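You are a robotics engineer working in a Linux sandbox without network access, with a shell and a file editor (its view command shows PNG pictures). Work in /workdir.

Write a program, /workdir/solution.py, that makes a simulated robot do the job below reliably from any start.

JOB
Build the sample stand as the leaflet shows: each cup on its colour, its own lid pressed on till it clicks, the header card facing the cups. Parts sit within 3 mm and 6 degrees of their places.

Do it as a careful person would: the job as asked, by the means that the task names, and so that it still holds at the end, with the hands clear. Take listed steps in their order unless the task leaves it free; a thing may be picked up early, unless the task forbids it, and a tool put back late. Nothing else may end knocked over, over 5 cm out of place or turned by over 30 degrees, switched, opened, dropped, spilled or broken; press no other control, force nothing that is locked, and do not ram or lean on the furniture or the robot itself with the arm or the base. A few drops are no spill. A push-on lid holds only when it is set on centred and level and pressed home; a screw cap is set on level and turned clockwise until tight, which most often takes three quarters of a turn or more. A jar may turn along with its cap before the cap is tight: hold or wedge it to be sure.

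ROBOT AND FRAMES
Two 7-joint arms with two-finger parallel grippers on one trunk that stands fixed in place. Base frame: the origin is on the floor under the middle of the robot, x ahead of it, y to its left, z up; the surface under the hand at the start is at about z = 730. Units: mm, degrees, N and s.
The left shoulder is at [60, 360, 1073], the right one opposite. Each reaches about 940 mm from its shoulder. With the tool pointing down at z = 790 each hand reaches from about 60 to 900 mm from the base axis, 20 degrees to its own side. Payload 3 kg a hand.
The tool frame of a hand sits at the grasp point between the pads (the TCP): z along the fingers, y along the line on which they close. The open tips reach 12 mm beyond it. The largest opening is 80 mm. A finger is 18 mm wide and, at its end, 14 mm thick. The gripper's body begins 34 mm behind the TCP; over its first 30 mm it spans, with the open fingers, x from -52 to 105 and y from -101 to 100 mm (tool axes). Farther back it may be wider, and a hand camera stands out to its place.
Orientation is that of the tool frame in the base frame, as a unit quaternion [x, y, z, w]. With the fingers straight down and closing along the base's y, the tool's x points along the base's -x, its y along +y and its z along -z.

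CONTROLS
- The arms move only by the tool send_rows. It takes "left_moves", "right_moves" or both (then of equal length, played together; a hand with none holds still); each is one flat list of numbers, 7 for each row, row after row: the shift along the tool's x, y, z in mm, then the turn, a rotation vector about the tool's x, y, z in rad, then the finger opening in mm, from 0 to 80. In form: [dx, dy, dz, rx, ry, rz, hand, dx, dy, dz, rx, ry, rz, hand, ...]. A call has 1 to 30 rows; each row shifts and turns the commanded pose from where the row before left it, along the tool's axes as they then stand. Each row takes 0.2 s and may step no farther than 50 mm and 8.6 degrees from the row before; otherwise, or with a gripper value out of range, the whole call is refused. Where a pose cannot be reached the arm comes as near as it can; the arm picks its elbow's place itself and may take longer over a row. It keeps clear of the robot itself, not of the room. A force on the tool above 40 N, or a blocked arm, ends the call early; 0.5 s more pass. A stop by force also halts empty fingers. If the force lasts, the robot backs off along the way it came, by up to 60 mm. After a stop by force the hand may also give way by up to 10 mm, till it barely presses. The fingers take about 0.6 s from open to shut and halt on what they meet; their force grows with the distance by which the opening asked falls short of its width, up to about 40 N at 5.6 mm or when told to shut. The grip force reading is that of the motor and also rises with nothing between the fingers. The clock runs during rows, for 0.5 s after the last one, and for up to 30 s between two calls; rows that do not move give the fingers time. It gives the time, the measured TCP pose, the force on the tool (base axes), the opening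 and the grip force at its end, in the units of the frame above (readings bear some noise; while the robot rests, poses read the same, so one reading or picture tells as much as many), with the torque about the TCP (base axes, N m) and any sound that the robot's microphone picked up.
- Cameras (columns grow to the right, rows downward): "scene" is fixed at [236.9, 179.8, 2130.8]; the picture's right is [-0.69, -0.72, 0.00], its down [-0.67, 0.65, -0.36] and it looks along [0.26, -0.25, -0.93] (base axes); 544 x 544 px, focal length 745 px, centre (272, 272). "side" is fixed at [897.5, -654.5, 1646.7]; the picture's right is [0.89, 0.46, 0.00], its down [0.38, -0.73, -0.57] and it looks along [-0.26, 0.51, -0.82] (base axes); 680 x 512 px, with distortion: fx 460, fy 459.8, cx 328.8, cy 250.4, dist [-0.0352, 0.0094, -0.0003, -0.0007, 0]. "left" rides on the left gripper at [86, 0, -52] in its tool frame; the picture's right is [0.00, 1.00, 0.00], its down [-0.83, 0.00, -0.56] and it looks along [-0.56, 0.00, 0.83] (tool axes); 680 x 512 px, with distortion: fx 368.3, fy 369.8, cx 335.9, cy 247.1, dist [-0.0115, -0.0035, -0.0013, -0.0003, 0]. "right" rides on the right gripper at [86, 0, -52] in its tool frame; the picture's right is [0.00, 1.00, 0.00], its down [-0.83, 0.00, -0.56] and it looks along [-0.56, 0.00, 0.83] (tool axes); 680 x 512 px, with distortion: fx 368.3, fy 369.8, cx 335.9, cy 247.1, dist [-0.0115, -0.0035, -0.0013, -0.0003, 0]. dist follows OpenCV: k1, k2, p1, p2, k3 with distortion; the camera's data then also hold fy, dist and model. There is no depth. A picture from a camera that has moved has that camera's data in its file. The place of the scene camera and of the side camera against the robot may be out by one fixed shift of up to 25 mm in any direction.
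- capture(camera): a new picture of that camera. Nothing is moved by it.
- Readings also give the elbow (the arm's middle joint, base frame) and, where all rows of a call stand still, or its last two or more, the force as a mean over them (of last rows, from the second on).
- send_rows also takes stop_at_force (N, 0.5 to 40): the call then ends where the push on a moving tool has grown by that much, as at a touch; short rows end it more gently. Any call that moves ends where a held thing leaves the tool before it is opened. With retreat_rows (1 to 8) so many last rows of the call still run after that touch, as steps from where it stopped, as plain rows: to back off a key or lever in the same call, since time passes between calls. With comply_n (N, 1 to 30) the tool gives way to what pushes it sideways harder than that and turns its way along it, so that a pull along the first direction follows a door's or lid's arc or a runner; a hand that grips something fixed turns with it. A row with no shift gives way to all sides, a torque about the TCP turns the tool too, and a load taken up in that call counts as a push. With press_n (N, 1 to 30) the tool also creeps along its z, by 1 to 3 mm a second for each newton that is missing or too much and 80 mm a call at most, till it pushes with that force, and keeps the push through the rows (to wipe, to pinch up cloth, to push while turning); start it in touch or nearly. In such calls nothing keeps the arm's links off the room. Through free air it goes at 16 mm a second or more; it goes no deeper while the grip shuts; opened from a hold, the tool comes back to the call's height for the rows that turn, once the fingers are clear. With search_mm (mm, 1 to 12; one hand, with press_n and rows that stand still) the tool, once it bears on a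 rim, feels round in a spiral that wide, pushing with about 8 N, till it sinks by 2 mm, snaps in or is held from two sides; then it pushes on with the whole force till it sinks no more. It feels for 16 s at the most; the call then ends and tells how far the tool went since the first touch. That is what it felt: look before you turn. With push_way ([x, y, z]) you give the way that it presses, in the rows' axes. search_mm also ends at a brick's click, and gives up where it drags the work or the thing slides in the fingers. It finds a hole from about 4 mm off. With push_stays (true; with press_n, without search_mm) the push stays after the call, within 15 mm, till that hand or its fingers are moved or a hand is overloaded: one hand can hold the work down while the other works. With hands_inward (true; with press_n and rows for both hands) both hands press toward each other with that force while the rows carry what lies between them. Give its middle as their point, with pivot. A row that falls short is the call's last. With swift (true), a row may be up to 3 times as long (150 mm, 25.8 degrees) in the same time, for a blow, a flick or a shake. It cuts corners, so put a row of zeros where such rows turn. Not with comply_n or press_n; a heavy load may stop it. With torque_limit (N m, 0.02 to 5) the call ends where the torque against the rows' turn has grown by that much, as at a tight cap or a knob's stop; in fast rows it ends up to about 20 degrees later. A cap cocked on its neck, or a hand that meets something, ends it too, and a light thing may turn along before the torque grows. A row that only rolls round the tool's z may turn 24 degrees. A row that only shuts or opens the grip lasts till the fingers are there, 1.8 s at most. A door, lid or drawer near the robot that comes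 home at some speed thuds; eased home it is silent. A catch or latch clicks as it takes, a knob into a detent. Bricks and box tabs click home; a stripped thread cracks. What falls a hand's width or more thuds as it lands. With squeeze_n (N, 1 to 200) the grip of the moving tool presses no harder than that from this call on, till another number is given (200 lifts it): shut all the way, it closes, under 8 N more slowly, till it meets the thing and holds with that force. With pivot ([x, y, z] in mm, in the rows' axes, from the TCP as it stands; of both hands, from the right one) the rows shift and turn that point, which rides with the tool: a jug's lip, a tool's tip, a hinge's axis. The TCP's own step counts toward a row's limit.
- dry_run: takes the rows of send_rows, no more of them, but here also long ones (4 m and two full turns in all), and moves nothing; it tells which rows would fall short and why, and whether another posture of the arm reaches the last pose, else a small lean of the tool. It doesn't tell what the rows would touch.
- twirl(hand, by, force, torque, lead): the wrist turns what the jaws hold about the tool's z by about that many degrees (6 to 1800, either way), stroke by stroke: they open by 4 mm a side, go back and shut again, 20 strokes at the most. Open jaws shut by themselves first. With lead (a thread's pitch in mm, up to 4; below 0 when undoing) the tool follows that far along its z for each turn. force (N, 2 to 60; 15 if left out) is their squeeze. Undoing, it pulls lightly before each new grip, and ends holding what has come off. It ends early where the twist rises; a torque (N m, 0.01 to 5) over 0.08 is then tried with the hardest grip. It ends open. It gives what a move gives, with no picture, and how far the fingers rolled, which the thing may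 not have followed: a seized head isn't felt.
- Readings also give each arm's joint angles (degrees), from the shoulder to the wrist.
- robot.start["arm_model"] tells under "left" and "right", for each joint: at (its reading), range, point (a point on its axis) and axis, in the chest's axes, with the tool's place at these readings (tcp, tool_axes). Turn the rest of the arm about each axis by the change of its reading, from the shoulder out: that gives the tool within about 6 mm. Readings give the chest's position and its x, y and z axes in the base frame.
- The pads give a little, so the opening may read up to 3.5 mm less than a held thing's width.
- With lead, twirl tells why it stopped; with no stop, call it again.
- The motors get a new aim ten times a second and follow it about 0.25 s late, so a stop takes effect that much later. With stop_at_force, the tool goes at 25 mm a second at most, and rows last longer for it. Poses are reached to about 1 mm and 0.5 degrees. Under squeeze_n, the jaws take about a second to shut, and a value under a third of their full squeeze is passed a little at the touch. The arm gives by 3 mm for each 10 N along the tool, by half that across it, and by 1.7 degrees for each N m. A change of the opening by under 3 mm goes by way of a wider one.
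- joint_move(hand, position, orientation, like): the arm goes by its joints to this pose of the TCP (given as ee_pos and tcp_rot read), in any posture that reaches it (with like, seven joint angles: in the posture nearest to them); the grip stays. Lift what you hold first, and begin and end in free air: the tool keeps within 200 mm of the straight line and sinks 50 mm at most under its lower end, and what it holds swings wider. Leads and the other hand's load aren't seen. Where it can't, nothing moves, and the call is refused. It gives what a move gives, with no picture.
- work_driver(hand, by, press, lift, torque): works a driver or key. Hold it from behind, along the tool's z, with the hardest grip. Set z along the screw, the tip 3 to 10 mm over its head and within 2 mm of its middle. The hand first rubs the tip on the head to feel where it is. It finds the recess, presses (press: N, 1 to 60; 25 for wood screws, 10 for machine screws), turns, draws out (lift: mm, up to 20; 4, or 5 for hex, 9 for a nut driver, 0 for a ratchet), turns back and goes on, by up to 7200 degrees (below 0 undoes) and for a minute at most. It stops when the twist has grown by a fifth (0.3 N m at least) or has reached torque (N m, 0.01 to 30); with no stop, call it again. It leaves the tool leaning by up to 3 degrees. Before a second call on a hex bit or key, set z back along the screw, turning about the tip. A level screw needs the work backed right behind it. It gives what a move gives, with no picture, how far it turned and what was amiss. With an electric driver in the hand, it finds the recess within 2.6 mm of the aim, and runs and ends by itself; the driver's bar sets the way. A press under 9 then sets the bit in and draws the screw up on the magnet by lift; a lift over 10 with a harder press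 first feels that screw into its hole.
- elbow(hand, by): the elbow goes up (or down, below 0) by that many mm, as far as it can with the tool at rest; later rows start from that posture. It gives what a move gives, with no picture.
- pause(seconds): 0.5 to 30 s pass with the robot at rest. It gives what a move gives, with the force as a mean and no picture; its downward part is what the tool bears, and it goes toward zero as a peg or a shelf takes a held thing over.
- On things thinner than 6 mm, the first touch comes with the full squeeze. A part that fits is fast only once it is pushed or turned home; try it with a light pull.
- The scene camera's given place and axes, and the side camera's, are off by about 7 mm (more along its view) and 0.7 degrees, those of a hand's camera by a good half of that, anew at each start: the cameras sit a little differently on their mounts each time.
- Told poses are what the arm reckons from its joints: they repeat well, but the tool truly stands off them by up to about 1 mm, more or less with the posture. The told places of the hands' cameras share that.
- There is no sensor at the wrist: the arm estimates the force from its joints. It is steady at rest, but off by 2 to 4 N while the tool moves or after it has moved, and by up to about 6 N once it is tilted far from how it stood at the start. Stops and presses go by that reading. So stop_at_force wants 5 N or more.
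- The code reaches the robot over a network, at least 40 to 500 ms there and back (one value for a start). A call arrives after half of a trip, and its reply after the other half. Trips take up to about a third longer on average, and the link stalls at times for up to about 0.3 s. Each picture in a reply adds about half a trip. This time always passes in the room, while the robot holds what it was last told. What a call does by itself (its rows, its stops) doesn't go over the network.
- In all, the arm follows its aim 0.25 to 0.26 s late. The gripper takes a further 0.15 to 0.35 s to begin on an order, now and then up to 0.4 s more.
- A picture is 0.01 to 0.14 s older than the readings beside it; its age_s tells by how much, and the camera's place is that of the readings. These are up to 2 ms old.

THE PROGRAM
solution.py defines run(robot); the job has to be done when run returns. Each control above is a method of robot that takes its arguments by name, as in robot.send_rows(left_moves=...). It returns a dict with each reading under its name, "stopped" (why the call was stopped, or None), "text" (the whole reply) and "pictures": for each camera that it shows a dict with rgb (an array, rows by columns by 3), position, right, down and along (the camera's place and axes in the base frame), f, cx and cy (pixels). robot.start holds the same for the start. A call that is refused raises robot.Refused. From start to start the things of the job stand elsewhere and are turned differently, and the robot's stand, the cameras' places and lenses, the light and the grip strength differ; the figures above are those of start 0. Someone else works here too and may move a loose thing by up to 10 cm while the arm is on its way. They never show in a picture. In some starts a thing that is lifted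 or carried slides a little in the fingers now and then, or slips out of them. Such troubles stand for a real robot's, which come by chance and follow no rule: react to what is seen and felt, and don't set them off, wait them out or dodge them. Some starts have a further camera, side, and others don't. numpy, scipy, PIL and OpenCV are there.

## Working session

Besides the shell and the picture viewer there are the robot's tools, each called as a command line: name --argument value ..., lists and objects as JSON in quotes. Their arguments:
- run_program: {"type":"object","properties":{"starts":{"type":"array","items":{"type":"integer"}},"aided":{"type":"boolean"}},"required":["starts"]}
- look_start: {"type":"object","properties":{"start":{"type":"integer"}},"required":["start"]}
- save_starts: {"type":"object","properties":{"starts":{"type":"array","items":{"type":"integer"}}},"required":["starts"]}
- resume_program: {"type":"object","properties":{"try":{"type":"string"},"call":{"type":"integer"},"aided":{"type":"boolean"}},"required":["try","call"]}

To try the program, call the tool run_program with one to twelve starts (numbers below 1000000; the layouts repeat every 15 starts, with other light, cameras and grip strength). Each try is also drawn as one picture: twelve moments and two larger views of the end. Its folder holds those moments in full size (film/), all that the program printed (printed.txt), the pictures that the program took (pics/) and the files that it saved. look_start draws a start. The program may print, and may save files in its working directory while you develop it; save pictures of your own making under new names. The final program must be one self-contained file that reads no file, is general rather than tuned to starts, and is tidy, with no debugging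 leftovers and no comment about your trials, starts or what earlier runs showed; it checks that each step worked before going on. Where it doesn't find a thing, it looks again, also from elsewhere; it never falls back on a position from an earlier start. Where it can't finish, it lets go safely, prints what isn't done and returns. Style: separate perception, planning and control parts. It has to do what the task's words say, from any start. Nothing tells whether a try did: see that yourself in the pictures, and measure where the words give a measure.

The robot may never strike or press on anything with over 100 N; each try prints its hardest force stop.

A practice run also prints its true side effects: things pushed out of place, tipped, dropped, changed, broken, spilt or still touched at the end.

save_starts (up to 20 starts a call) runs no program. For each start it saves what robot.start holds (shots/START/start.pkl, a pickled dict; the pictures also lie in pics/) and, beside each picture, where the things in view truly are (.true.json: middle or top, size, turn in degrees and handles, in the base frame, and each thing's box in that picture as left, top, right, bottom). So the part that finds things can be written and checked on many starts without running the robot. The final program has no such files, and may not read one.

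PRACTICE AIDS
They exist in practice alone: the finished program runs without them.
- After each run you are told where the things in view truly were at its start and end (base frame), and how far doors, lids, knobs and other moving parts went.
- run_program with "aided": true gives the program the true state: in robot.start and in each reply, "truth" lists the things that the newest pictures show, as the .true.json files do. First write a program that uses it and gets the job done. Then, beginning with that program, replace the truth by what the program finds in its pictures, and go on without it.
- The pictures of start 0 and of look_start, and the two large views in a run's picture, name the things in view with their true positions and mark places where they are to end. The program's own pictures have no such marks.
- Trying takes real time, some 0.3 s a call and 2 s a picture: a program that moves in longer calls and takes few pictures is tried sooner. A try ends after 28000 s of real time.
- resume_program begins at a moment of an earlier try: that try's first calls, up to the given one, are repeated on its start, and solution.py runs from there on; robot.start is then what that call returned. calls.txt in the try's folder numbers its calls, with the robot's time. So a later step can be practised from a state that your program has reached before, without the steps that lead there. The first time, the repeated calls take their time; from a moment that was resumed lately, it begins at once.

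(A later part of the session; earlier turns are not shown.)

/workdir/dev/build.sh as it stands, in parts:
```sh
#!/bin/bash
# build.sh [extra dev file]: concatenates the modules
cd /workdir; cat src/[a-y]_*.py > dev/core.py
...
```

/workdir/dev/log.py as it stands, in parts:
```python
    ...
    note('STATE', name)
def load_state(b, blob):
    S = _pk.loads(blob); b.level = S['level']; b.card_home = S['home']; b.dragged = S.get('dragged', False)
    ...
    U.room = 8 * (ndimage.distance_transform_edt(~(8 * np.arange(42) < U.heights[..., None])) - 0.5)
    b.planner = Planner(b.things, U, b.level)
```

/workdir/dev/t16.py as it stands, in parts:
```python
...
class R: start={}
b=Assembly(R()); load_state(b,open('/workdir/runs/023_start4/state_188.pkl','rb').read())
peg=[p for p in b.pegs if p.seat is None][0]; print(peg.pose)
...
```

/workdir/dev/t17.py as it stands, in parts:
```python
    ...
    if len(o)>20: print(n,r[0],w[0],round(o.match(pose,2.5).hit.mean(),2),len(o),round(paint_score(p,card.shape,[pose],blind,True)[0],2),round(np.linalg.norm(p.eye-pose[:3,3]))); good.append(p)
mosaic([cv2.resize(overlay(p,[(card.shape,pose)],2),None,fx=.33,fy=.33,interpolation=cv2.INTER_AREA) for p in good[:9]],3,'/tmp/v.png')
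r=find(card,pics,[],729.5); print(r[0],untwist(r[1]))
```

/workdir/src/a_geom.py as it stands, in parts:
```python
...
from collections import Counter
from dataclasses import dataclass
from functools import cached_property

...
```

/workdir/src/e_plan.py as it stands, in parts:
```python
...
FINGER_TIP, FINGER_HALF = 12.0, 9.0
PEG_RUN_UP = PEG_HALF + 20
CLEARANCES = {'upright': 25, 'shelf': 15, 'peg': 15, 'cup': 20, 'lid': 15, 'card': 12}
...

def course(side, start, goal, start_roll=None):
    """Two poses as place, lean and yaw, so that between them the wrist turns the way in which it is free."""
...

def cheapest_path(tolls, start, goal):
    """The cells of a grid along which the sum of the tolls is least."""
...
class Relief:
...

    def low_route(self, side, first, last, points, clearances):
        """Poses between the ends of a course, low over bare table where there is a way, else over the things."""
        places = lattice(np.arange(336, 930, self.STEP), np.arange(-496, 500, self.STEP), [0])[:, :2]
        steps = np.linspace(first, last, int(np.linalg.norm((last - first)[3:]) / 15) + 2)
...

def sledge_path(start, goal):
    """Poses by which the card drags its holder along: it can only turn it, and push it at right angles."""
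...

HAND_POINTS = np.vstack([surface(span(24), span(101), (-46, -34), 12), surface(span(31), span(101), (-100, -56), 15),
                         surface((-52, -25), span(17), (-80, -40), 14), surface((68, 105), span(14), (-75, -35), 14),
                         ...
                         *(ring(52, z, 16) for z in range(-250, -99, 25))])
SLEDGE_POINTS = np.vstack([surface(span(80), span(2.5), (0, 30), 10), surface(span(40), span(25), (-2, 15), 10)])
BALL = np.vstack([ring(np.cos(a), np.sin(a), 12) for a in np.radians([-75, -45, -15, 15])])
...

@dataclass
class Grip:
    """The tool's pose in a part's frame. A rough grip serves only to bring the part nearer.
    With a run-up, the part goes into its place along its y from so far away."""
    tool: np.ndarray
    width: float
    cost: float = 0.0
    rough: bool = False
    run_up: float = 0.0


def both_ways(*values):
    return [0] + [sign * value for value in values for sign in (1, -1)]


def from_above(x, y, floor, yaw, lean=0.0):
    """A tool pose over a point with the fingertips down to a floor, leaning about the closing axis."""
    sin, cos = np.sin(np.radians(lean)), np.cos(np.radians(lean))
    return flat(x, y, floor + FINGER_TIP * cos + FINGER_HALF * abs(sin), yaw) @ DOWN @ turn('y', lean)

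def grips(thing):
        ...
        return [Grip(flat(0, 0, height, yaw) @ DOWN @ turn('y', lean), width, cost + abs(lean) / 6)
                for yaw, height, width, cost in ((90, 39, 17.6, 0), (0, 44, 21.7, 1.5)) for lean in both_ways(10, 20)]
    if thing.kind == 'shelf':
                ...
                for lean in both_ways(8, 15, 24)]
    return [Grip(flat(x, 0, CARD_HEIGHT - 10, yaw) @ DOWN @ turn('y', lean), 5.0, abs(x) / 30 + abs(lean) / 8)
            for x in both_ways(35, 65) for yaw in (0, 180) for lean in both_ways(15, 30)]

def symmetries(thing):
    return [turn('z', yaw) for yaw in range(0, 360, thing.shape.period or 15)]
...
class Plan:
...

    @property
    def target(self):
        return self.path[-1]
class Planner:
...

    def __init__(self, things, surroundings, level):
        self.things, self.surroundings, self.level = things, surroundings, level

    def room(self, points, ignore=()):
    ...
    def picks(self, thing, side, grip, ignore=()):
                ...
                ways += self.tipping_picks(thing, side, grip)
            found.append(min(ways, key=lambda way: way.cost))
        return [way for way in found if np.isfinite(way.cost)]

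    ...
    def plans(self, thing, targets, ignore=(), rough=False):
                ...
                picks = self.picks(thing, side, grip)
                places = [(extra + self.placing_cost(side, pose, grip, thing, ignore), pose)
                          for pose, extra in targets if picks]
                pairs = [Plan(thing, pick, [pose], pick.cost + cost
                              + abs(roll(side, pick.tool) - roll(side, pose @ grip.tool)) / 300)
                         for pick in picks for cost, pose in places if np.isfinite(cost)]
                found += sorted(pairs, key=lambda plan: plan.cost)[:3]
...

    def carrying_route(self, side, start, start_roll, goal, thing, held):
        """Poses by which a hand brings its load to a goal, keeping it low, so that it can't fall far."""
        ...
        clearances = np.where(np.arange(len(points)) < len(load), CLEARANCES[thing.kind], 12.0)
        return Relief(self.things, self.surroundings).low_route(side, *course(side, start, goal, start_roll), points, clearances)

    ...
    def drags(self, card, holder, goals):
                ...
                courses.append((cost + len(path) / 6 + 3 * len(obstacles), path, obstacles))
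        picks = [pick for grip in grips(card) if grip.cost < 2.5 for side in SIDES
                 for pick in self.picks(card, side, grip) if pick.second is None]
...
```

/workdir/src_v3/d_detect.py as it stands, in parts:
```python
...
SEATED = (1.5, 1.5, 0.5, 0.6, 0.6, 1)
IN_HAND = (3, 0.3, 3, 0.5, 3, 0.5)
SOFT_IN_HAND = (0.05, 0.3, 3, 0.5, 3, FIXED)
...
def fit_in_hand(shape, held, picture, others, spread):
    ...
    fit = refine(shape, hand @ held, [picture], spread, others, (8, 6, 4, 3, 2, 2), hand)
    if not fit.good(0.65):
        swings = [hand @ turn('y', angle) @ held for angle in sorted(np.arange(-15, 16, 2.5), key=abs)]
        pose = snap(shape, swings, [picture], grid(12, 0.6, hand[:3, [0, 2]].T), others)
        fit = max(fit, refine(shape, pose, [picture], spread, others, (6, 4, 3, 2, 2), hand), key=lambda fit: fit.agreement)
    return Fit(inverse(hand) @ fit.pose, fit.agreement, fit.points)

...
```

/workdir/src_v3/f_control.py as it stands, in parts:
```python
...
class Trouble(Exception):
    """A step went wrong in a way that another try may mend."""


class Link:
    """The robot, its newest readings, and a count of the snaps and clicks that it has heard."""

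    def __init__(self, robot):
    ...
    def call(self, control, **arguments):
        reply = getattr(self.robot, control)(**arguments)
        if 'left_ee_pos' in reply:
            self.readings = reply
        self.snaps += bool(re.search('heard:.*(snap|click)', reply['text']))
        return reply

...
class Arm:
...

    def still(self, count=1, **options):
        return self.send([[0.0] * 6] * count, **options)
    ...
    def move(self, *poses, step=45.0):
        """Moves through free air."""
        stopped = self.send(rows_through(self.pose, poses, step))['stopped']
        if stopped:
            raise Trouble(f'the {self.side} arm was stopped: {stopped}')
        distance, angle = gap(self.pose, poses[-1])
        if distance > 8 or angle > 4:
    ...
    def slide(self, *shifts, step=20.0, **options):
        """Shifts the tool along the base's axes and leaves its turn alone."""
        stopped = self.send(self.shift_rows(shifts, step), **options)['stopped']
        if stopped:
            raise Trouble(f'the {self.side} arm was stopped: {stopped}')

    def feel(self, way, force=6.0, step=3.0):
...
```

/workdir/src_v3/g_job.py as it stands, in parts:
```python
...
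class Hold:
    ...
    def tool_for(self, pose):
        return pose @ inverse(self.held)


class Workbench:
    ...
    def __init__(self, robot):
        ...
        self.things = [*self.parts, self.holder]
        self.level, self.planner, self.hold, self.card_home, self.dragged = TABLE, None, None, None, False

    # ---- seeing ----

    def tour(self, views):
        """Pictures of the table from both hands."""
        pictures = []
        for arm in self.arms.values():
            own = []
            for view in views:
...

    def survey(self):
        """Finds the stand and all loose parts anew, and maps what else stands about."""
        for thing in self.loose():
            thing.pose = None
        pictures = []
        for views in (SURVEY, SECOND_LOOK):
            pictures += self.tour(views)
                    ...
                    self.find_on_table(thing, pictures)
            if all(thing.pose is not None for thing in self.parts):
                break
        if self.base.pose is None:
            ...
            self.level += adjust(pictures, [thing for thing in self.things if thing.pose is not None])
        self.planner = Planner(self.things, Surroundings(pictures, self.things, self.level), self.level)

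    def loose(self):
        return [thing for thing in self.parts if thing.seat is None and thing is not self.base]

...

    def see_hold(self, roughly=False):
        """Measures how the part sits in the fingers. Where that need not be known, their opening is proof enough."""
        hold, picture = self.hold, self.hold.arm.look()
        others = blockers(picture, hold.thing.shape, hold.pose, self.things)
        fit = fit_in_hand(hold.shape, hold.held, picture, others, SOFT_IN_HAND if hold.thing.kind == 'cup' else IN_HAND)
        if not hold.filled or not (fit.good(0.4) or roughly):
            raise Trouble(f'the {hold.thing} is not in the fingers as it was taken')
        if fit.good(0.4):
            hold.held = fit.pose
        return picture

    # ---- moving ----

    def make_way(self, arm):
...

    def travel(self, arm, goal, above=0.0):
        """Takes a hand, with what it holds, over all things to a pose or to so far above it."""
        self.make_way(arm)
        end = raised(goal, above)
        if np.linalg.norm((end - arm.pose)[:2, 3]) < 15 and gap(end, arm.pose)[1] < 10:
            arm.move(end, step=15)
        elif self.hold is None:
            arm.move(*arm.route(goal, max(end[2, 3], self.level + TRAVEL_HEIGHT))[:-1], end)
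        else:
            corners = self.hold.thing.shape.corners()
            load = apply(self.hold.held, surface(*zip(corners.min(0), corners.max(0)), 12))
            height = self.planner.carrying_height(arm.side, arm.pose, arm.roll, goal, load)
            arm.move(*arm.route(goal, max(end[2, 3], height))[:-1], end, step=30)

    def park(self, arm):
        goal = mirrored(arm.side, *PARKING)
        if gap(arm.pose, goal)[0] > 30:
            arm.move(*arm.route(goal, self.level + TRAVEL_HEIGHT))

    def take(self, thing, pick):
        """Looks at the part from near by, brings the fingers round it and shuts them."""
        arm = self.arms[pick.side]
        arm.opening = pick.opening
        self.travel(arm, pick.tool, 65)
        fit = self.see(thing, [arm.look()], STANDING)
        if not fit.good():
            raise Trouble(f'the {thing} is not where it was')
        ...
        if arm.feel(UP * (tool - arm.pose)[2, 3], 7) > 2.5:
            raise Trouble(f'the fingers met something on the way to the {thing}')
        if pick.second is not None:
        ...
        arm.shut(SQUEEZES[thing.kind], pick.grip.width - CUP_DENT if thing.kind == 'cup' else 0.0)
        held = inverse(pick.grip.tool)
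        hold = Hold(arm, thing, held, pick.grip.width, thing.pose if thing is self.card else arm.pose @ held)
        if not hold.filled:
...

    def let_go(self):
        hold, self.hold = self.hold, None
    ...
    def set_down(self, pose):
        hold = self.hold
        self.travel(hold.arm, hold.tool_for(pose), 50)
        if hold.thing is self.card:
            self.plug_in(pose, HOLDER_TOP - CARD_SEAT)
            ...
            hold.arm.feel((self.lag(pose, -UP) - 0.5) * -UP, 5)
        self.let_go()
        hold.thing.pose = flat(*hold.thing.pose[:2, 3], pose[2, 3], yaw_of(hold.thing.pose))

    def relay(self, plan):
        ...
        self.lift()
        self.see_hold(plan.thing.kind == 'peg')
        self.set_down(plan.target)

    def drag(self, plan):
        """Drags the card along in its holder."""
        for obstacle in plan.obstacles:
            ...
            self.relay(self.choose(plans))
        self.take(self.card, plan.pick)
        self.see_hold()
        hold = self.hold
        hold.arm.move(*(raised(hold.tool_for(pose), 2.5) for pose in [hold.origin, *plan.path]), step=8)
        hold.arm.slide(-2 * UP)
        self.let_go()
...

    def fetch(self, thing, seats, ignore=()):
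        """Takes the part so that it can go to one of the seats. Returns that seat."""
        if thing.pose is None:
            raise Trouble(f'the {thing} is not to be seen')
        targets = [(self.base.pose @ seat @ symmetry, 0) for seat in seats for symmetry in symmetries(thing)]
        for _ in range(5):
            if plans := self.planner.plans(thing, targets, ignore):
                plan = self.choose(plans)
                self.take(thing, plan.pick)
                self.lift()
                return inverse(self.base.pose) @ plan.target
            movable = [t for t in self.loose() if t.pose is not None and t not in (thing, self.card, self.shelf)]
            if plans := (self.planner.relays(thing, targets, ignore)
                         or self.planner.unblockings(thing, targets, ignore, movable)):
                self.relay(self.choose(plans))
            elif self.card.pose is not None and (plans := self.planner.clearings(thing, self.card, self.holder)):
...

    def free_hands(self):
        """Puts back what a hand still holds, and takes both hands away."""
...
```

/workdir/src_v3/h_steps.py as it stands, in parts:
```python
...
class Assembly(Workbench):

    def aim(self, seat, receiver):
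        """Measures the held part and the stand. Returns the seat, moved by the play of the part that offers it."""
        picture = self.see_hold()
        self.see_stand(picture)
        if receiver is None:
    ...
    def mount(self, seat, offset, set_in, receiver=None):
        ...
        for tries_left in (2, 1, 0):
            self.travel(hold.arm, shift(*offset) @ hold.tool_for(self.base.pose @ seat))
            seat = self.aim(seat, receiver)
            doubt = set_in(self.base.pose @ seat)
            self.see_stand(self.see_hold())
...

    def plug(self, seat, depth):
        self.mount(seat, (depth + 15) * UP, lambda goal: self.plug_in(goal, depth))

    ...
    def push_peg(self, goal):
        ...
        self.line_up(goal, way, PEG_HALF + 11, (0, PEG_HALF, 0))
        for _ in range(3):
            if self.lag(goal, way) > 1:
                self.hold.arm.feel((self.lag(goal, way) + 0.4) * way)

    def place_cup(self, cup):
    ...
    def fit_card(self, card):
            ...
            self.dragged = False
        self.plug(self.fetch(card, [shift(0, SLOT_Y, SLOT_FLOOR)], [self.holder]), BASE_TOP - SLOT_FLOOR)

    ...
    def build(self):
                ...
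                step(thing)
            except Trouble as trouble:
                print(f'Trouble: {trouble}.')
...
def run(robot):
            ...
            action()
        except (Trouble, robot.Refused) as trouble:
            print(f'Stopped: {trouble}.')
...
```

View /workdir/start0/pics/000_scene.png

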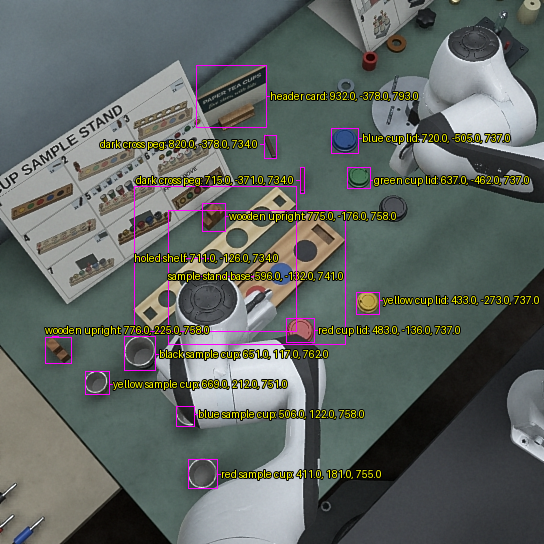

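```bash
cd /workdir/dev; python3 - <<'EOF'
from ed import *
P='src/e_plan.py'
sub(P,"np.arange(-496, 500, self.STEP)","np.arange(-544, 550, self.STEP)")
between(P,"HAND_POINTS = np.vstack(","SLEDGE_POINTS","""HAND_BOXES = (((span(24), span(101), (-46, -34)), 12), ((span(31), span(101), (-100, -56)), 15),
              (((-52, -25), span(17), (-80, -40)), 14), (((68, 105), span(14), (-75, -35)), 14),
              ((span(50), span(101), (-145, -115)), 30))
HAND_POINTS = np.vstack([*(surface(*box, step) for box, step in HAND_BOXES), lattice((42, 55), [0], (-58, -72)),
                         *(ring(52, z, 16) for z in range(-250, -99, 25))])
""")
sub(P,"for yaw, height, width, cost in ((90, 39, 17.6, 0), (0, 44, 21.7, 1.5))","for yaw, height, width, cost in ((90, 43, 17.6, 0), (0, 44, 21.7, 1.5))")
between(P,"    return [Grip(flat(x, 0, CARD_HEIGHT - 10","def symmetries","""    found = [Grip(flat(x, 0, CARD_HEIGHT - depth, yaw) @ DOWN @ turn('y', lean), 5.0, cost + abs(x) / 30 + abs(lean) / 8)
             for depth, cost in ((28, 0), (19, 2.5), (10, 5)) for x in both_ways(35, 65)
             for yaw in (0, 180) for lean in both_ways(15, 30)]
    return [grip for grip in found if fits_hand(thing, grip.tool)]


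def fits_hand(thing, tool):
    \"\"\"Whether the hand's body keeps off the part that it holds.\"\"\"
    points = apply(inverse(tool), thing.shape.points)
    return all(Convex.box(*box).distance(points).min() > 4 for box, _ in HAND_BOXES)


""")
sub(P,"""    def __init__(self, things, surroundings, level):
        self.things, self.surroundings, self.level = things, surroundings, level
""","""    def __init__(self, things, surroundings, level, failures):
        self.things, self.surroundings, self.level, self.failures = things, surroundings, level, failures
""")
sub(P,"""            found.append(min(ways, key=lambda way: way.cost))
""","""            for way in ways:
                way.cost += 6 * sum(max(gap(way.tool, tool)) < 8 for tool in self.failures)
            found.append(min(ways, key=lambda way: way.cost))
""")
sub(P,"for grip in grips(card) if grip.cost < 2.5 for side","for grip in grips(card) if grip.cost < 3 for side")
sub(P,"""    def carrying_route(""","""    def placings(self, side, grip, thing, targets, ignore=()):
        \"\"\"The (cost, pose) pairs of those (pose, cost) targets at which a hand can let go of a part.\"\"\"
        places = [(extra + self.placing_cost(side, pose, grip, thing, ignore), pose) for pose, extra in targets]
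        return sorted((place for place in places if np.isfinite(place[0])), key=lambda place: place[0])

    def carrying_route(""")
sub(P,"""                places = [(extra + self.placing_cost(side, pose, grip, thing, ignore), pose)
                          for pose, extra in targets if picks]
""","""                places = self.placings(side, grip, thing, targets, ignore) if picks else []
""")
sub(P,"for pick in picks for cost, pose in places if np.isfinite(cost)]","for pick in picks for cost, pose in places]")

P='src/d_detect.py'
sub(P,"IN_HAND = (3, 0.3, 3, 0.5, 3, 0.5)","IN_HAND = (0.5, 0.3, 3, 0.5, 3, 0.5)")
between(P,"    if not fit.good(0.65):\n        swings","    return Fit(inverse(hand)","""    if not fit.good(0.65, 0):
        swings = [hand @ turn('y', angle) @ held for angle in sorted(np.arange(-24, 25, 3), key=abs)]
        slides = np.array([across * hand[:3, 0] - [0, 0, down] for across in np.arange(-6, 6.1, 0.75) for down in np.arange(-4, 30, 0.6)])
        slid = refine(shape, snap(shape, swings, [picture], slides, others), [picture], spread, others, (6, 4, 3, 2, 2), hand)
        if slid.good(fit.agreement + 0.1):
            fit = slid
""")

P='src/f_control.py'
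sub(P,"""        reply = getattr(self.robot, control)(**arguments)
""","""        try:
            reply = getattr(self.robot, control)(**arguments)
        except self.robot.Refused as refusal:
            raise Trouble(f'the robot refuses: {refusal}') from refusal
""")
sub(P,'''    """A step went wrong in a way that another try may mend."""
''','''    """A step went wrong in a way that another try may mend."""


class Slip(Trouble):
    """The robot felt a held thing leave the fingers."""
''')
sub(P,'''        stopped = self.send(rows_through(self.pose, poses, step))['stopped']
        if stopped:
            raise Trouble(f'the {self.side} arm was stopped: {stopped}')
''','''        self.play(rows_through(self.pose, poses, step))
''')
sub(P,'''        stopped = self.send(self.shift_rows(shifts, step), **options)['stopped']
        if stopped:
            raise Trouble(f'the {self.side} arm was stopped: {stopped}')
''','''        self.play(self.shift_rows(shifts, step), **options)
''')
sub(P,'''    def still(self''','''    def play(self, rows, **options):
        """Plays rows that nothing should stop."""
        stopped = self.send(rows, **options)['stopped']
        if stopped:
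            raise (Slip if 'left the tool' in stopped else Trouble)(f'the {self.side} arm was {stopped}')

    def still(self''')

P='src/g_job.py'
between(P,"@dataclass\nclass Hold:","    @property\n    def pose",'''@dataclass
class Hold:
    """A part between an arm's fingers: the grip as it is by now, and the shift that frees the part from
    the opening into which it is going."""
    arm: Arm
    thing: Thing
    grip: Grip
    way_out: np.ndarray = None

    @property
    def held(self):
        """The part's pose in the tool frame."""
        return inverse(self.grip.tool)

    @property
    def width(self):
        return self.grip.width

''')
sub(P,"        return pose @ inverse(self.held)\n","        return pose @ self.grip.tool\n")
sub(P,"        self.level, self.planner, self.hold, self.card_home, self.dragged = TABLE, None, None, None, False\n",
"""        self.level, self.planner, self.hold = TABLE, None, None
        self.card_home, self.dragged = None, False
        self.failed_picks, self.focus = [], None
""")
between(P,"    def tour(","    def survey(",'''    def free_arms(self):
        return [arm for arm in self.arms.values() if self.hold is None or arm is not self.hold.arm]

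    def tour(self, views):
        """Pictures of the table from the free hands."""
        pictures = []
        for arm in self.free_arms():
            own, arm.opening = [], 80.0
            for view in views:
                self.travel(arm, mirrored(arm.side, *view))
                own.append(arm.look())
            if arm.camera.table_tint is None:
                calibrate_on_fingers(arm.camera, own[:3])
                learn_table_tint(arm.camera, own, self.level)
            pictures += own
        return pictures

    def look_round(self, point):
        """Close pictures of a place from several sides."""
        pictures = []
        for side, tool in self.planner.viewpoints(point, [arm.side for arm in self.free_arms()]):
            self.arms[side].opening = 80.0
            self.travel(self.arms[side], tool)
            pictures.append(self.arms[side].look())
        return pictures

''')
sub(P,"""            thing.pose = None
        pictures = []
""","""            thing.pose = None
        pictures = close
""")
sub(P,'''        """Finds the stand and all loose parts anew, and maps what else stands about."""
''','''        """Finds the stand and all loose parts anew, and maps what else stands about."""
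        close = [] if self.focus is None else self.look_round(self.focus)
''')
sub(P,"            if all(thing.pose is not None for thing in self.parts):\n","            if all(thing.pose is not None for thing in [self.base, *self.loose()]):\n")
sub(P,"self.level), self.level)\n","self.level), self.level, self.failed_picks)\n")
sub(P,"        return [thing for thing in self.parts if thing.seat is None and thing is not self.base]",
"        held = self.hold and self.hold.thing\n        return [thing for thing in self.parts if thing.seat is None and thing not in (self.base, held)]")
between(P,"    def see_hold(","    # ---- moving",'''    def see_hold(self, roughly=False):
        """Measures how the part sits in the fingers. Where it is hidden or that need not be known,
        their opening is proof enough."""
        hold, picture = self.hold, self.hold.arm.look()
        others = blockers(picture, hold.thing.shape, hold.pose, self.things)
        fit = fit_in_hand(hold.shape, hold.held, picture, others, SOFT_IN_HAND if hold.thing.kind == 'cup' else IN_HAND)
        if not hold.filled or not (fit.good(0.4) or fit.points < 25 or roughly):
            raise Trouble(f'the {hold.thing} is not in the fingers as it was taken')
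        if fit.good(0.4):
            hold.grip = replace(hold.grip, tool=inverse(fit.pose))
        return picture

''')
between(P,"    def travel(","    def park(",'''    def travel(self, arm, goal, above=0.0):
        """Takes an empty hand over all things to a pose or to so far above it."""
        self.make_way(arm)
        end = raised(goal, above)
        arm.move(*arm.route(goal, max(end[2, 3], self.level + TRAVEL_HEIGHT))[:-1], end)

    def carry(self, pose):
        """Brings the held part to a pose, looking at it on the way. Returns the last picture."""
        hold, arm = self.hold, self.hold.arm
        self.make_way(arm)
        for _ in range(6):
            goal = hold.tool_for(pose)
            path, near = [goal], gap(goal, arm.pose)[0] < 200
            if np.linalg.norm((goal - arm.pose)[:2, 3]) > 15 or gap(goal, arm.pose)[1] > 10:
                path = self.planner.carrying_route(arm.side, arm.pose, arm.roll, goal, hold.thing, hold.held) + path
            try:
                arm.move(*(path if near else path[:-9]), step=30)
            except Slip:
                near = False
                arm.still(4)
            picture = self.see_hold(hold.grip.rough and hold.thing.kind == 'peg')
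            if near:
                return picture
        raise Trouble(f'the {hold.thing} does not get to its place')

''')
sub(P,"        arm.opening = pick.opening\n","        arm.opening, self.focus = pick.opening, thing.middle\n")
sub(P,"""            raise Trouble(f'the fingers met""","""            self.failed_picks.append(pick.tool)
            raise Trouble(f'the fingers met""")
between(P,"        held = inverse(pick.grip.tool)\n","    def let_go(",'''        x, _, z = (inverse(tool) @ arm.pose)[:3, 3] * (pick.second is None)
        hold = Hold(arm, thing, replace(pick.grip, tool=pick.grip.tool @ shift(x, 0, z)))
        if not hold.filled:
            self.failed_picks.append(pick.tool)
            raise Trouble(f'the fingers missed the {thing}')
        self.hold, thing.pose, thing.seat = hold, None, None

    def lift(self):
        hold = self.hold
        with suppress(Slip):
            hold.arm.slide(25 * hold.pose[:3, 2] if hold.thing is self.card else 15 * UP, step=8)
        self.see_hold(hold.grip.rough and hold.thing.kind == 'peg')

''')
sub(P,"        self.travel(hold.arm, hold.tool_for(pose), 50)\n","        self.carry(raised(pose, 25))\n")
sub(P,"""        self.see_hold(plan.thing.kind == 'peg')
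        self.set_down(plan.target)
""","""        self.set_down(plan.target)
        if plan.pick.grip.rough:
            self.find_on_table(plan.thing, self.look_round(plan.thing.middle))
""")
sub(P,"""        self.take(self.card, plan.pick)
        self.see_hold()
        hold = self.hold
        hold.arm.move(*(raised(hold.tool_for(pose), 2.5) for pose in [hold.origin, *plan.path]), step=8)
""","""        self.take(self.card, plan.pick)
        self.see_hold()
        hold, self.dragged = self.hold, True
        hold.arm.move(*(raised(hold.tool_for(pose), 2.5) for pose in [hold.pose, *plan.path]), step=8)
""")
sub(P,"        self.let_go()\n        self.dragged = True\n","        self.let_go()\n")
between(P,"    def fetch(","            movable = ",'''    def fetch(self, thing, seats, ignore=()):
        """Takes the part so that it can go to one of the seats. Returns that seat."""
        targets = [(self.base.pose @ seat @ symmetry, 0) for seat in seats for symmetry in symmetries(thing)]
        for _ in range(6):
            if self.hold is not None:
                if places := self.planner.placings(self.hold.arm.side, self.hold.grip, thing, targets, ignore):
                    return inverse(self.base.pose) @ places[0][1]
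                self.put_away()
            if thing.pose is None:
                raise Trouble(f'the {thing} is not to be seen')
            if plans := self.planner.plans(thing, targets, ignore):
                self.take(thing, self.choose(plans).pick)
                self.lift()
                continue
''')
between(P,"    def free_hands(",None,'''    def put_away(self):
        """Sets the held part down on a free spot, or the card in its holder. Keeps it if the hand can't."""
        hold = self.hold
        if hold.thing is self.card:
            targets = [(raised(self.holder.pose, CARD_SEAT), 0)]
        else:
            targets = [(spot @ symmetry, gap(spot, hold.pose)[0] / 100)
                       for spot in self.planner.free_spots(hold.thing)[:8] for symmetry in symmetries(hold.thing)]
        if places := self.planner.placings(hold.arm.side, replace(hold.grip, run_up=0.0), hold.thing, targets):
            self.set_down(places[0][1])

    def free_hands(self):
        """Puts away what a hand still holds, and takes both hands off."""
        if self.hold is not None:
            self.focus = apply(self.hold.pose, self.hold.thing.centre)
            if self.still_held():
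                self.back_out()
                self.put_away()
            else:
                self.hold = None
        for arm in self.free_arms():
            arm.open(max(arm.opening, arm.width + 10))
            self.park(arm)
''')
sub('src/a_geom.py','from dataclasses import dataclass\n','from contextlib import suppress\nfrom dataclasses import dataclass, replace\n')

P='src/h_steps.py'
between(P,"    def aim(","        self.see_stand(picture)",'''    def aim(self, picture, seat, receiver):
        """Measures the stand. Returns the seat, moved by the play of the part that offers it."""
''')
sub(P,"""            self.travel(hold.arm, shift(*offset) @ hold.tool_for(self.base.pose @ seat))
            seat = self.aim(seat, receiver)
""","""            seat = self.aim(self.carry(shift(*offset) @ self.base.pose @ seat), seat, receiver)
""")
sub(P,"""        for _ in range(3):
            if self.lag(goal, way) > 1:
                self.hold.arm.feel((self.lag(goal, way) + 0.4) * way)
""","""        for longest in (np.inf, PEG_HALF, PEG_HALF):
            if 1 < self.lag(goal, way) < longest:
                self.hold.arm.feel((self.lag(goal, way) + 0.4) * way)
""")
sub(P,"        pictures = []\n        for _ in range(2):\n            if pictures:","        pictures, self.focus = [], thing.middle\n        for _ in range(2):\n            if pictures:")
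sub(P,"except (Trouble, robot.Refused) as trouble:","except Trouble as trouble:")

P='src/e_plan.py'
sub(P,"""    def placings(self""","""    def viewpoints(self, point, sides):
        \"\"\"Hands and their poses from which the cameras see a point from four sides, near by.\"\"\"
        views = []
        for side, yaw in itertools.product(sides, range(0, 360, 15)):
            tool = flat(*point[:2], self.level + 165, yaw) @ shift(-25) @ DOWN
            if np.isfinite(cost := self.cost(side, tool, 80, None)):
                views.append((cost, yaw, side, tool))
        chosen = []
        for view in sorted(views, key=lambda view: view[0]):
            if all(abs(wrap(view[1] - other[1])) > 70 for other in chosen):
                chosen.append(view)
        return sorted(((side, tool) for _, _, side, tool in chosen), key=lambda view: (view[0], roll(*view)))

    def placings(self""")
EOF
cd ..; sed -i 's/b.planner = Planner(b.things, U, b.level)/b.planner = Planner(b.things, U, b.level, b.failed_picks)/' dev/log.py; dev/build.sh
cat > dev/st.py <<'EOF'
from data import *
import time
_src=open('/workdir/dev/log.py').read(); import pickle as _pk
exec(_src[_src.index('def load_state'):])
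class R: start={}
def bench(path):
    b=Assembly(R()); load_state(b,open('/workdir/runs/'+path,'rb').read()); return b
EOF
cat > dev/t20.py <<'EOF'
from st import *
import sys
ims=[]
for path in sys.argv[1:]:
    b=bench(path); im=None
    paths=[]
    for step,thing in b.pending():
        seats={'upright':lambda:b.vacant([flat(x,ROW_Y,MORTISE_FLOOR) for x in span(MORTISE_X)],b.uprights),'shelf':lambda:[flat(0,ROW_Y,MORTISE_FLOOR+SHOULDER)],
          'peg':lambda:b.vacant([flat(x,ROW_Y,MORTISE_FLOOR+CROSS_HOLE_Z-4.4) for x in span(MORTISE_X)],b.pegs),'cup':lambda:[flat(DOT_X[thing.colour],ROW_Y,BASE_TOP)],
          'lid':lambda:[flat(DOT_X[thing.colour],ROW_Y,BASE_TOP+CUP_HEIGHT[thing.colour]-4)],'card':lambda:[shift(0,SLOT_Y,SLOT_FLOOR)]}[thing.kind]()
        ignore={'shelf':b.uprights,'peg':[b.shelf,*b.uprights],'cup':[b.shelf],'lid':[c for c in b.cups if c.colour==thing.colour],'card':[b.holder]}.get(thing.kind,())
        targets=[(b.base.pose@s@y,0) for s in seats for y in symmetries(thing)]
        t0=time.time(); plans=b.planner.plans(thing,targets,ignore); t1=time.time()
        if not plans:
            print(thing,'no plan'); thing.seat=seats[0]; thing.pose=b.base.pose@seats[0]; continue
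        p=plans[0]; thing.pose=None; g=p.pick.grip
        goal=raised(p.target@shift(y=-g.run_up),{'upright':27,'shelf':42,'peg':8,'cup':40,'lid':24,'card':27}[thing.kind])@g.tool; start=raised(p.pick.tool,15)
        route_=b.planner.carrying_route(p.pick.side,start,None,goal,thing,inverse(g.tool))
        hs=[(q@inverse(g.tool))[2,3]-b.level for q in route_]
        print(thing,p.pick.side,round(p.cost,1),f'{t1-t0:.1f}s {time.time()-t1:.1f}s',len(route_),'depth',round(CARD_HEIGHT-g.tool[2,3]) if thing.kind=='card' else '', 'h',' '.join(f'{h:.0f}' for h in hs),'roll',round(max(abs(roll(p.pick.side,np.array(route_))))),'margin',round(min(reach_margin(p.pick.side,np.array(route_)))))
        if im is None: im=cv2.cvtColor(np.clip(Relief(b.things,b.planner.surroundings).heights*2+30,0,255).astype(np.uint8),cv2.COLOR_GRAY2RGB); im=cv2.resize(im,None,fx=2,fy=2,interpolation=0)
        cv2.polylines(im,[np.array([((q[:2,3]-[200,-760])/2)[::-1] for q in route_]).astype(np.int32)],False,{'upright':(255,128,0),'shelf':(255,255,0),'peg':(255,0,255),'cup':(0,255,0),'lid':(0,255,255),'card':(255,0,0)}[thing.kind],1)
        thing.seat=inverse(b.base.pose)@p.target; thing.pose=p.target
    ims.append(im[::-1,::-1].copy())
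cv2.imwrite('/tmp/v.png',np.vstack(ims)[...,::-1])
EOF
cd dev; python3 t20.py 027_start12/state_33.pkl 027_start22/state_33.pkl
```

```text
upright left 2.1 0.3s 0.1s 19 depth  h 25 25 25 25 34 34 34 34 25 25 25 25 25 25 25 25 47 47 47 roll 50 margin 28
upright left 1.2 0.1s 0.1s 38 depth  h 25 25 25 25 25 25 25 25 25 25 25 25 25 25 25 25 25 25 25 25 25 25 25 25 25 25 25 25 25 47 47 47 25 25 47 47 47 47 roll 102 margin 67
shelf left 4.8 0.0s 0.2s 15 depth  h 15 15 37 37 37 37 37 37 37 37 37 56 80 80 80 roll 155 margin 48
peg right 2.3 0.1s 0.1s 18 depth  h 15 15 15 15 15 15 15 15 15 15 15 15 15 15 38 62 80 80 roll 98 margin 78
peg left 2.3 0.1s 0.0s 21 depth  h 15 15 15 15 15 15 15 15 15 15 30 30 36 58 58 58 58 62 80 80 80 roll 49 margin 28
yellow cup left 0.7 0.7s 0.1s 31 depth  h 20 20 20 20 20 20 20 20 20 20 20 20 20 20 20 20 20 20 20 20 20 20 20 20 20 20 43 67 67 67 67 roll 44 margin 173
green cup left 0.4 0.3s 0.0s 28 depth  h 20 20 20 20 20 20 20 20 20 20 20 20 20 20 20 20 20 20 20 20 20 20 43 67 67 67 67 67 roll 64 margin 119
red cup left 0.1 0.1s 0.0s 31 depth  h 20 20 20 20 20 20 20 20 20 20 20 20 20 20 20 20 20 20 20 20 20 20 20 20 43 67 67 67 67 67 67 roll 53 margin 48
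blue cup left 0.0 0.1s 0.0s 22 depth  h 20 20 20 20 20 20 20 20 20 20 20 20 20 20 20 20 42 43 67 67 67 67 roll 51 margin 247
black cup left 0.0 0.1s 0.0s 21 depth  h 20 20 20 20 20 20 20 20 20 20 20 20 20 20 20 43 67 67 67 67 67 roll 54 margin 217
yellow lid right 0.2 0.3s 0.0s 10 depth  h 15 15 38 62 80 80 80 80 80 80 roll 22 margin 352
green lid right 0.0 0.1s 0.0s 26 depth  h 15 15 15 15 15 15 15 15 15 15 15 15 15 15 15 15 32 32 35 38 62 81 84 84 84 84 roll 23 margin 178
red lid right 0.0 0.1s 0.0s 21 depth  h 15 15 15 15 15 15 15 15 15 15 15 15 17 41 41 60 84 84 84 85 85 roll 50 margin 170
blue lid right 0.2 0.1s 0.0s 25 depth  h 15 15 15 15 15 15 15 15 15 15 15 15 15 15 15 17 41 41 43 66 90 97 97 98 98 roll 60 margin 61
black lid right 0.5 0.1s 0.1s 43 depth  h 15 15 15 15 15 15 15 15 15 15 15 15 15 15 15 15 15 15 15 15 15 15 15 15 15 15 15 15 15 15 15 15 15 21 30 30 52 74 98 98 98 98 98 roll 52 margin 50
card right 10.9 1.2s 0.1s 55 depth 19 h 58 56 40 39 38 34 30 30 30 30 30 30 30 30 30 30 30 30 30 30 30 30 30 30 30 30 30 30 30 30 30 30 31 31 31 31 31 31 30 29 26 23 19 15 13 12 12 12 12 12 19 43 67 91 91 roll 122 margin 28
upright left 0.7 0.1s 0.0s 16 depth  h 25 25 25 25 25 25 25 25 25 25 25 25 47 47 47 47 roll 116 margin 178
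upright left 1.0 0.2s 0.0s 24 depth  h 34 34 34 34 34 34 34 34 34 34 25 25 25 25 25 25 25 25 47 47 47 47 47 47 roll 98 margin 41
shelf left 6.6 0.0s 0.2s 16 depth  h 24 24 24 37 37 37 37 37 37 37 37 37 56 80 80 80 roll 94 margin 74
peg right 0.3 0.1s 0.1s 9 depth  h 15 15 15 15 15 38 62 80 80 roll 62 margin 127
peg no plan
yellow cup left 0.6 0.4s 0.0s 32 depth  h 20 20 20 20 20 20 20 20 20 20 20 20 20 20 20 20 20 20 20 20 20 20 20 20 20 20 43 67 67 67 67 67 roll 41 margin 70
green cup left 0.3 0.1s 0.1s 32 depth  h 20 20 20 20 20 20 20 20 20 20 20 20 20 20 20 20 20 20 20 20 20 20 20 20 20 20 43 67 67 67 67 67 roll 50 margin 106
red cup left 0.0 0.1s 0.0s 32 depth  h 20 20 20 20 20 20 20 20 20 20 20 20 20 20 20 20 20 20 20 20 20 20 20 20 20 43 67 67 67 67 67 67 roll 24 margin 85
blue cup left 0.0 0.1s 0.0s 30 depth  h 20 20 20 20 20 20 20 20 20 20 20 20 20 20 20 20 20 20 20 20 20 20 20 42 43 67 67 67 67 67 roll 29 margin 280
black cup left 0.0 0.1s 0.0s 19 depth  h 20 20 20 20 20 20 20 20 20 20 20 25 34 43 67 67 67 67 67 roll 35 margin 236
yellow lid right 0.2 0.1s 0.0s 16 depth  h 15 15 15 15 15 15 15 24 38 62 80 80 80 80 80 80 roll 45 margin 296
green lid right 0.1 0.3s 0.0s 10 depth  h 15 39 39 54 78 81 81 81 81 81 roll 37 margin 270
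red lid right 0.0 0.2s 0.0s 21 depth  h 15 15 15 15 15 15 15 15 15 15 15 17 41 41 60 84 84 84 84 84 84 roll 39 margin 108
blue lid left 0.2 0.3s 0.0s 10 depth  h 15 15 27 49 66 90 90 90 90 90 roll 84 margin 200
black lid right 0.7 0.2s 0.1s 37 depth  h 15 15 15 15 15 15 15 15 15 15 15 15 15 15 15 15 15 15 15 15 15 15 15 15 15 15 15 25 49 49 52 74 98 98 98 98 98 roll 46 margin 56
card right 6.4 1.7s 0.2s 44 depth 19 h 33 33 33 18 12 12 12 12 12 12 12 12 12 12 12 12 12 12 12 12 12 12 12 12 12 12 12 12 12 12 12 12 12 12 12 12 12 12 12 19 43 67 91 91 roll 139 margin 12
```

View /tmp/v.png

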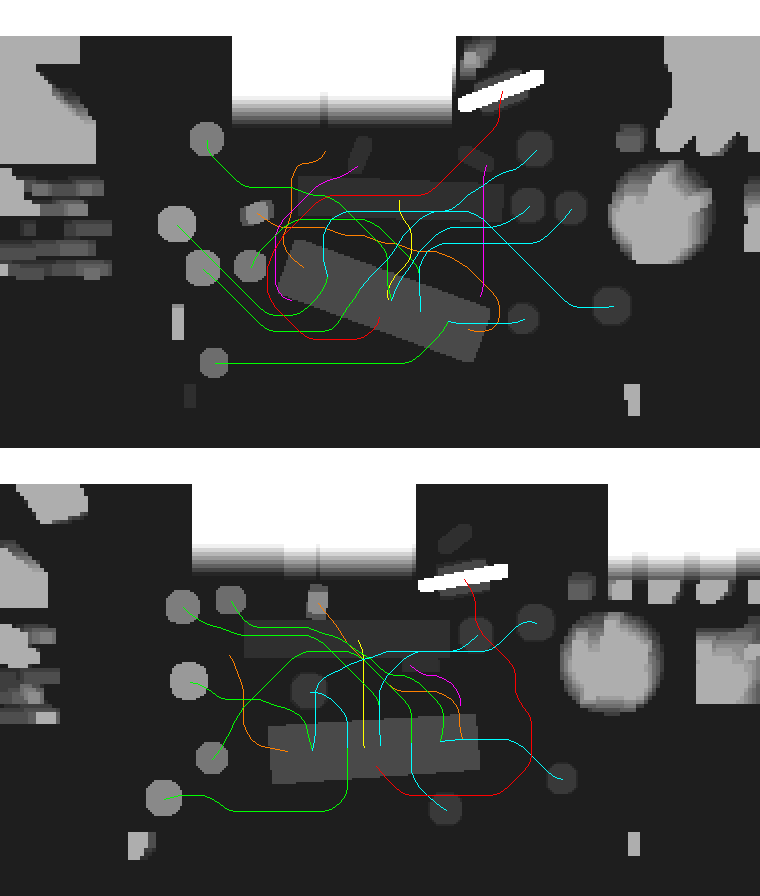

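```bash
cd /workdir/dev; python3 - <<'EOF'
from ed import *
P='src/e_plan.py'
between(P,"def course(","def cheapest_path",'''class Course:
    """The way between two poses of a tool, with the wrist turning the way in which it is free. Its steps
    are place, lean and yaw; with steady, the lean is that of the load, which then does not tip on the way."""

    def __init__(self, side, start, goal, start_roll=None, steady=False):
        start_roll = roll(side, start) if start_roll is None else start_roll
        winding = heading(side, goal, roll(side, goal)) - heading(side, start, start_roll)
        self.side, self.ends = side, np.array([start, goal])
        self.slant = twist([0, 0, 0, *lean_and_yaw(goal)[0] @ goal[:3, :3] * steady])
        (first_lean, first_yaw), (last_lean, last_yaw) = map(lean_and_yaw, self.ends @ inverse(self.slant))
        self.first = np.array([*start[:3, 3], *first_lean, first_yaw])
        self.last = np.array([*goal[:3, 3], *last_lean, first_yaw + winding + wrap(last_yaw - first_yaw - winding)])

    def pose(self, step):
        return twist(step[:6]) @ turn('z', step[6]) @ DOWN @ self.slant

    def strain(self, tools):
        """How much nearer than the ends these poses come to the limits of the arm."""
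        reach, spin = min(20, *reach_margin(self.side, self.ends)), max(135, *np.abs(roll(self.side, self.ends)))
        return np.maximum(reach - reach_margin(self.side, tools), 0) + np.maximum(np.abs(roll(self.side, tools)) - spin, 0)


def route(side, start, goal, height, start_roll=None):
    """Poses up to a height, straight across and down."""
    course = Course(side, *(shift(z=max(0.0, height - pose[2, 3])) @ pose for pose in (start, goal)), start_roll)
    count = int(np.linalg.norm((course.last - course.first) * [1, 1, 1, 3, 3, 3, 3]) / 120) + 2
    return [course.pose(step) for step in np.linspace(course.first, course.last, count)] + [goal]


''')
between(P,"    def low_route(","def sledge_path",'''    def low_route(self, course, points, clearances):
        """Poses between the ends of a course, low over bare table where there is a way, else over the things."""
        xs, ys = np.arange(336, 930, self.STEP), np.arange(-544, 550, self.STEP)
        places = lattice(xs, ys, [0])[:, :2]
        steps = np.linspace(course.first, course.last, int(np.linalg.norm((course.last - course.first)[3:]) / 15) + 2)
        tolls = np.zeros((len(steps), len(xs), len(ys)))
        for step, layer in zip(steps, tolls):
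            tools = np.tile(course.pose(step), (len(places), 1, 1))
            tools[:, :2, 3], tools[:, 2, 3] = places, self.lowest(tools[0], places, points, clearances)
            layer.flat = 1 + (tools[:, 2, 3] - tools[:, 2, 3].min()) / 6 + 2 * course.strain(tools)
        start, goal = ((index % len(steps), np.abs(xs - steps[index, 0]).argmin(), np.abs(ys - steps[index, 1]).argmin())
                       for index in (0, -1))
        cells = cheapest_path(tolls + ndimage.gaussian_filter(tolls, (0, 1, 1)), start, goal)
        path = steps[cells[:, 0]]
        path[1:-1, :2] = places[0] + self.STEP * cells[1:-1, 1:]
        path[1:-1] = (path[:-2] + path[1:-1] + path[2:]) / 3
        poses = [course.pose(step) for step in path]
        needed = np.array([self.lowest(pose, pose[None, :2, 3], points, clearances)[0] for pose in poses])
        apart = np.abs(np.subtract.outer(*[np.arange(len(poses))] * 2))
        heights = (needed - 1.5 * self.STEP * np.maximum(apart - 1, 0)).max(1)
        return [shift(z=height - pose[2, 3]) @ pose for pose, height in zip(poses, heights)]


''')
sub(P,".low_route(side, *course(side, start, goal, start_roll), points, clearances)",".low_route(Course(side, start, goal, start_roll, True), points, clearances)")
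sub(P,"((28, 0), (19, 2.5), (10, 5)) for x in both_ways(35, 65)","((21, 0), (10, 4)) for x in both_ways(44, 65)")
sub(P,"PEG_RUN_UP = PEG_HALF + 20","PEG_RUN_UP = PEG_HALF + 26")
P='src/g_job.py'
sub(P,"            path, near = [goal], gap(goal, arm.pose)[0] < 200\n","            path = [goal]\n")
sub(P,"            try:\n                arm.move(*(path if near","            near = len(path) < 17\n            try:\n                arm.move(*(path if near")
P='src/h_steps.py'
sub(P,"""    def plug(self, seat, depth):
        self.mount(seat, (depth + 15) * UP,""","""    def plug(self, seat, depth, aside=0.0):
        self.mount(seat, (depth + 15) * UP + aside * self.base.pose[:3, 1],""")
sub(P,"[self.holder]), BASE_TOP - SLOT_FLOOR)","[self.holder]), BASE_TOP - SLOT_FLOOR, 8.0)")
sub('dev/t20.py',"raised(p.target@shift(y=-g.run_up),","raised(p.target@shift(y=-g.run_up+8*(thing.kind=='card')),")
sub('dev/t20.py',"start=raised(p.pick.tool,15)","start=raised(p.pick.tool if p.pick.second is None else p.pick.second,15)")
EOF
cd ..; dev/build.sh; cd dev; python3 t20.py 027_start12/state_33.pkl 027_start13/state_33.pkl 027_start19/state_33.pkl | grep -v "cup\|lid"
```

```text
upright left 2.1 0.3s 0.2s 19 depth  h 25 25 25 25 34 34 34 34 25 25 25 25 25 25 25 25 47 47 47 roll 50 margin 28
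upright left 1.2 0.1s 0.2s 38 depth  h 25 25 25 25 25 25 25 25 25 25 25 25 25 25 25 25 25 25 25 25 25 25 25 25 25 25 25 25 25 47 47 47 25 25 47 47 47 47 roll 102 margin 67
shelf left 4.8 0.0s 0.3s 15 depth  h 15 15 37 37 37 37 37 37 37 37 37 56 80 80 80 roll 155 margin 48
peg right 2.3 0.2s 0.1s 17 depth  h 15 15 15 15 15 15 15 15 15 15 15 15 15 15 38 62 62 roll 98 margin 78
peg left 2.3 0.1s 0.0s 21 depth  h 15 15 15 15 15 15 15 15 15 15 30 30 36 58 58 58 58 62 80 80 80 roll 49 margin 28
card right 9.1 1.7s 0.3s 55 depth 21 h 35 35 34 30 18 18 18 18 18 18 18 20 23 25 25 25 24 24 23 22 22 22 22 22 22 22 22 22 22 22 22 21 19 17 14 13 12 12 12 12 12 12 12 12 12 12 12 12 12 12 12 12 34 34 34 roll 119 margin 36
upright left 0.3 0.0s 0.1s 15 depth  h 25 25 25 25 25 25 25 25 25 25 47 47 47 47 47 roll 79 margin 213
upright right 4.9 0.3s 0.1s 25 depth  h 25 25 25 25 25 25 25 25 25 25 25 34 34 34 34 34 34 34 25 25 47 47 47 47 47 roll 55 margin 30
shelf right 0.9 0.0s 0.1s 9 depth  h 15 15 37 56 80 80 80 80 80 roll 27 margin 89
peg right 3.4 0.2s 0.1s 16 depth  h 15 15 15 25 30 30 30 30 30 30 30 30 38 62 62 62 roll 49 margin 121
peg right 5.5 0.2s 0.1s 45 depth  h 15 15 15 15 16 25 30 30 30 30 30 30 30 30 29 29 29 29 15 15 15 15 15 15 15 15 15 15 25 25 25 25 15 15 15 15 15 15 15 15 19 19 38 62 62 roll 88 margin 81
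card right 5.2 2.0s 0.1s 20 depth 21 h 33 33 33 18 12 12 12 12 12 12 12 12 12 12 12 12 12 13 34 34 roll 48 margin 22
upright left 1.7 0.6s 0.2s 18 depth  h 25 25 25 25 25 34 34 34 34 34 34 47 47 47 47 47 47 47 roll 44 margin 67
upright left 1.2 0.2s 0.1s 18 depth  h 34 34 34 34 34 34 34 34 34 34 47 47 47 47 47 47 47 47 roll 107 margin 32
shelf right 0.0 0.0s 0.1s 10 depth  h 15 15 37 37 56 80 80 80 80 80 roll 29 margin 78
peg no plan
peg no plan
card right 1.4 0.8s 0.1s 24 depth 21 h 33 33 33 18 12 12 12 12 12 12 12 12 12 12 12 12 12 12 12 12 12 34 34 34 roll 34 margin 31
```

```bash
cd /workdir/dev; cat >> log.py <<'EOF'
_oldplay = Arm.play
def _play(self, rows, **k):
    try: return _oldplay(self, rows, **k)
    except Slip:
        h = _B[0].hold
        note('SLIP', h and h.thing, 'at', h and h.pose[:3, 3].round(), 'base frame', h and (inverse(_B[0].base.pose) @ h.pose)[:3, 3].round(), 'w', self.width); raise
Arm.play = _play
_wrap(Workbench, 'still_held', lambda r, self: note('  still held', r))
EOF
cat > skip.py <<'EOF'
_SKIP = []
_oldsteps = Assembly.steps
Assembly.steps = lambda self: [(s, t) for s, t in _oldsteps(self) if t not in _SKIP]
_oldloose = Workbench.loose
Workbench.loose = lambda self: [t for t in _oldloose(self) if t not in _SKIP]
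_oldsurvey = Workbench.survey
def _survey(self):
    _oldsurvey(self)
    for t in self.loose():
        if t.pose is None:
            print(f'LOST {t} (pictures up to {_N[0]})')
            if t.kind in ('upright', 'shelf'): raise SystemExit
            _SKIP.append(t)
            if t.kind == 'cup': _SKIP.append(self.lids[COLOURS.index(t.colour)])
Workbench.survey = _survey
_oldrun = run
def run(robot):
    try: _oldrun(robot)
    except SystemExit: pass
EOF
cd ..; dev/build.sh dev/log.py dev/skip.py
```

```text
(no output)
```

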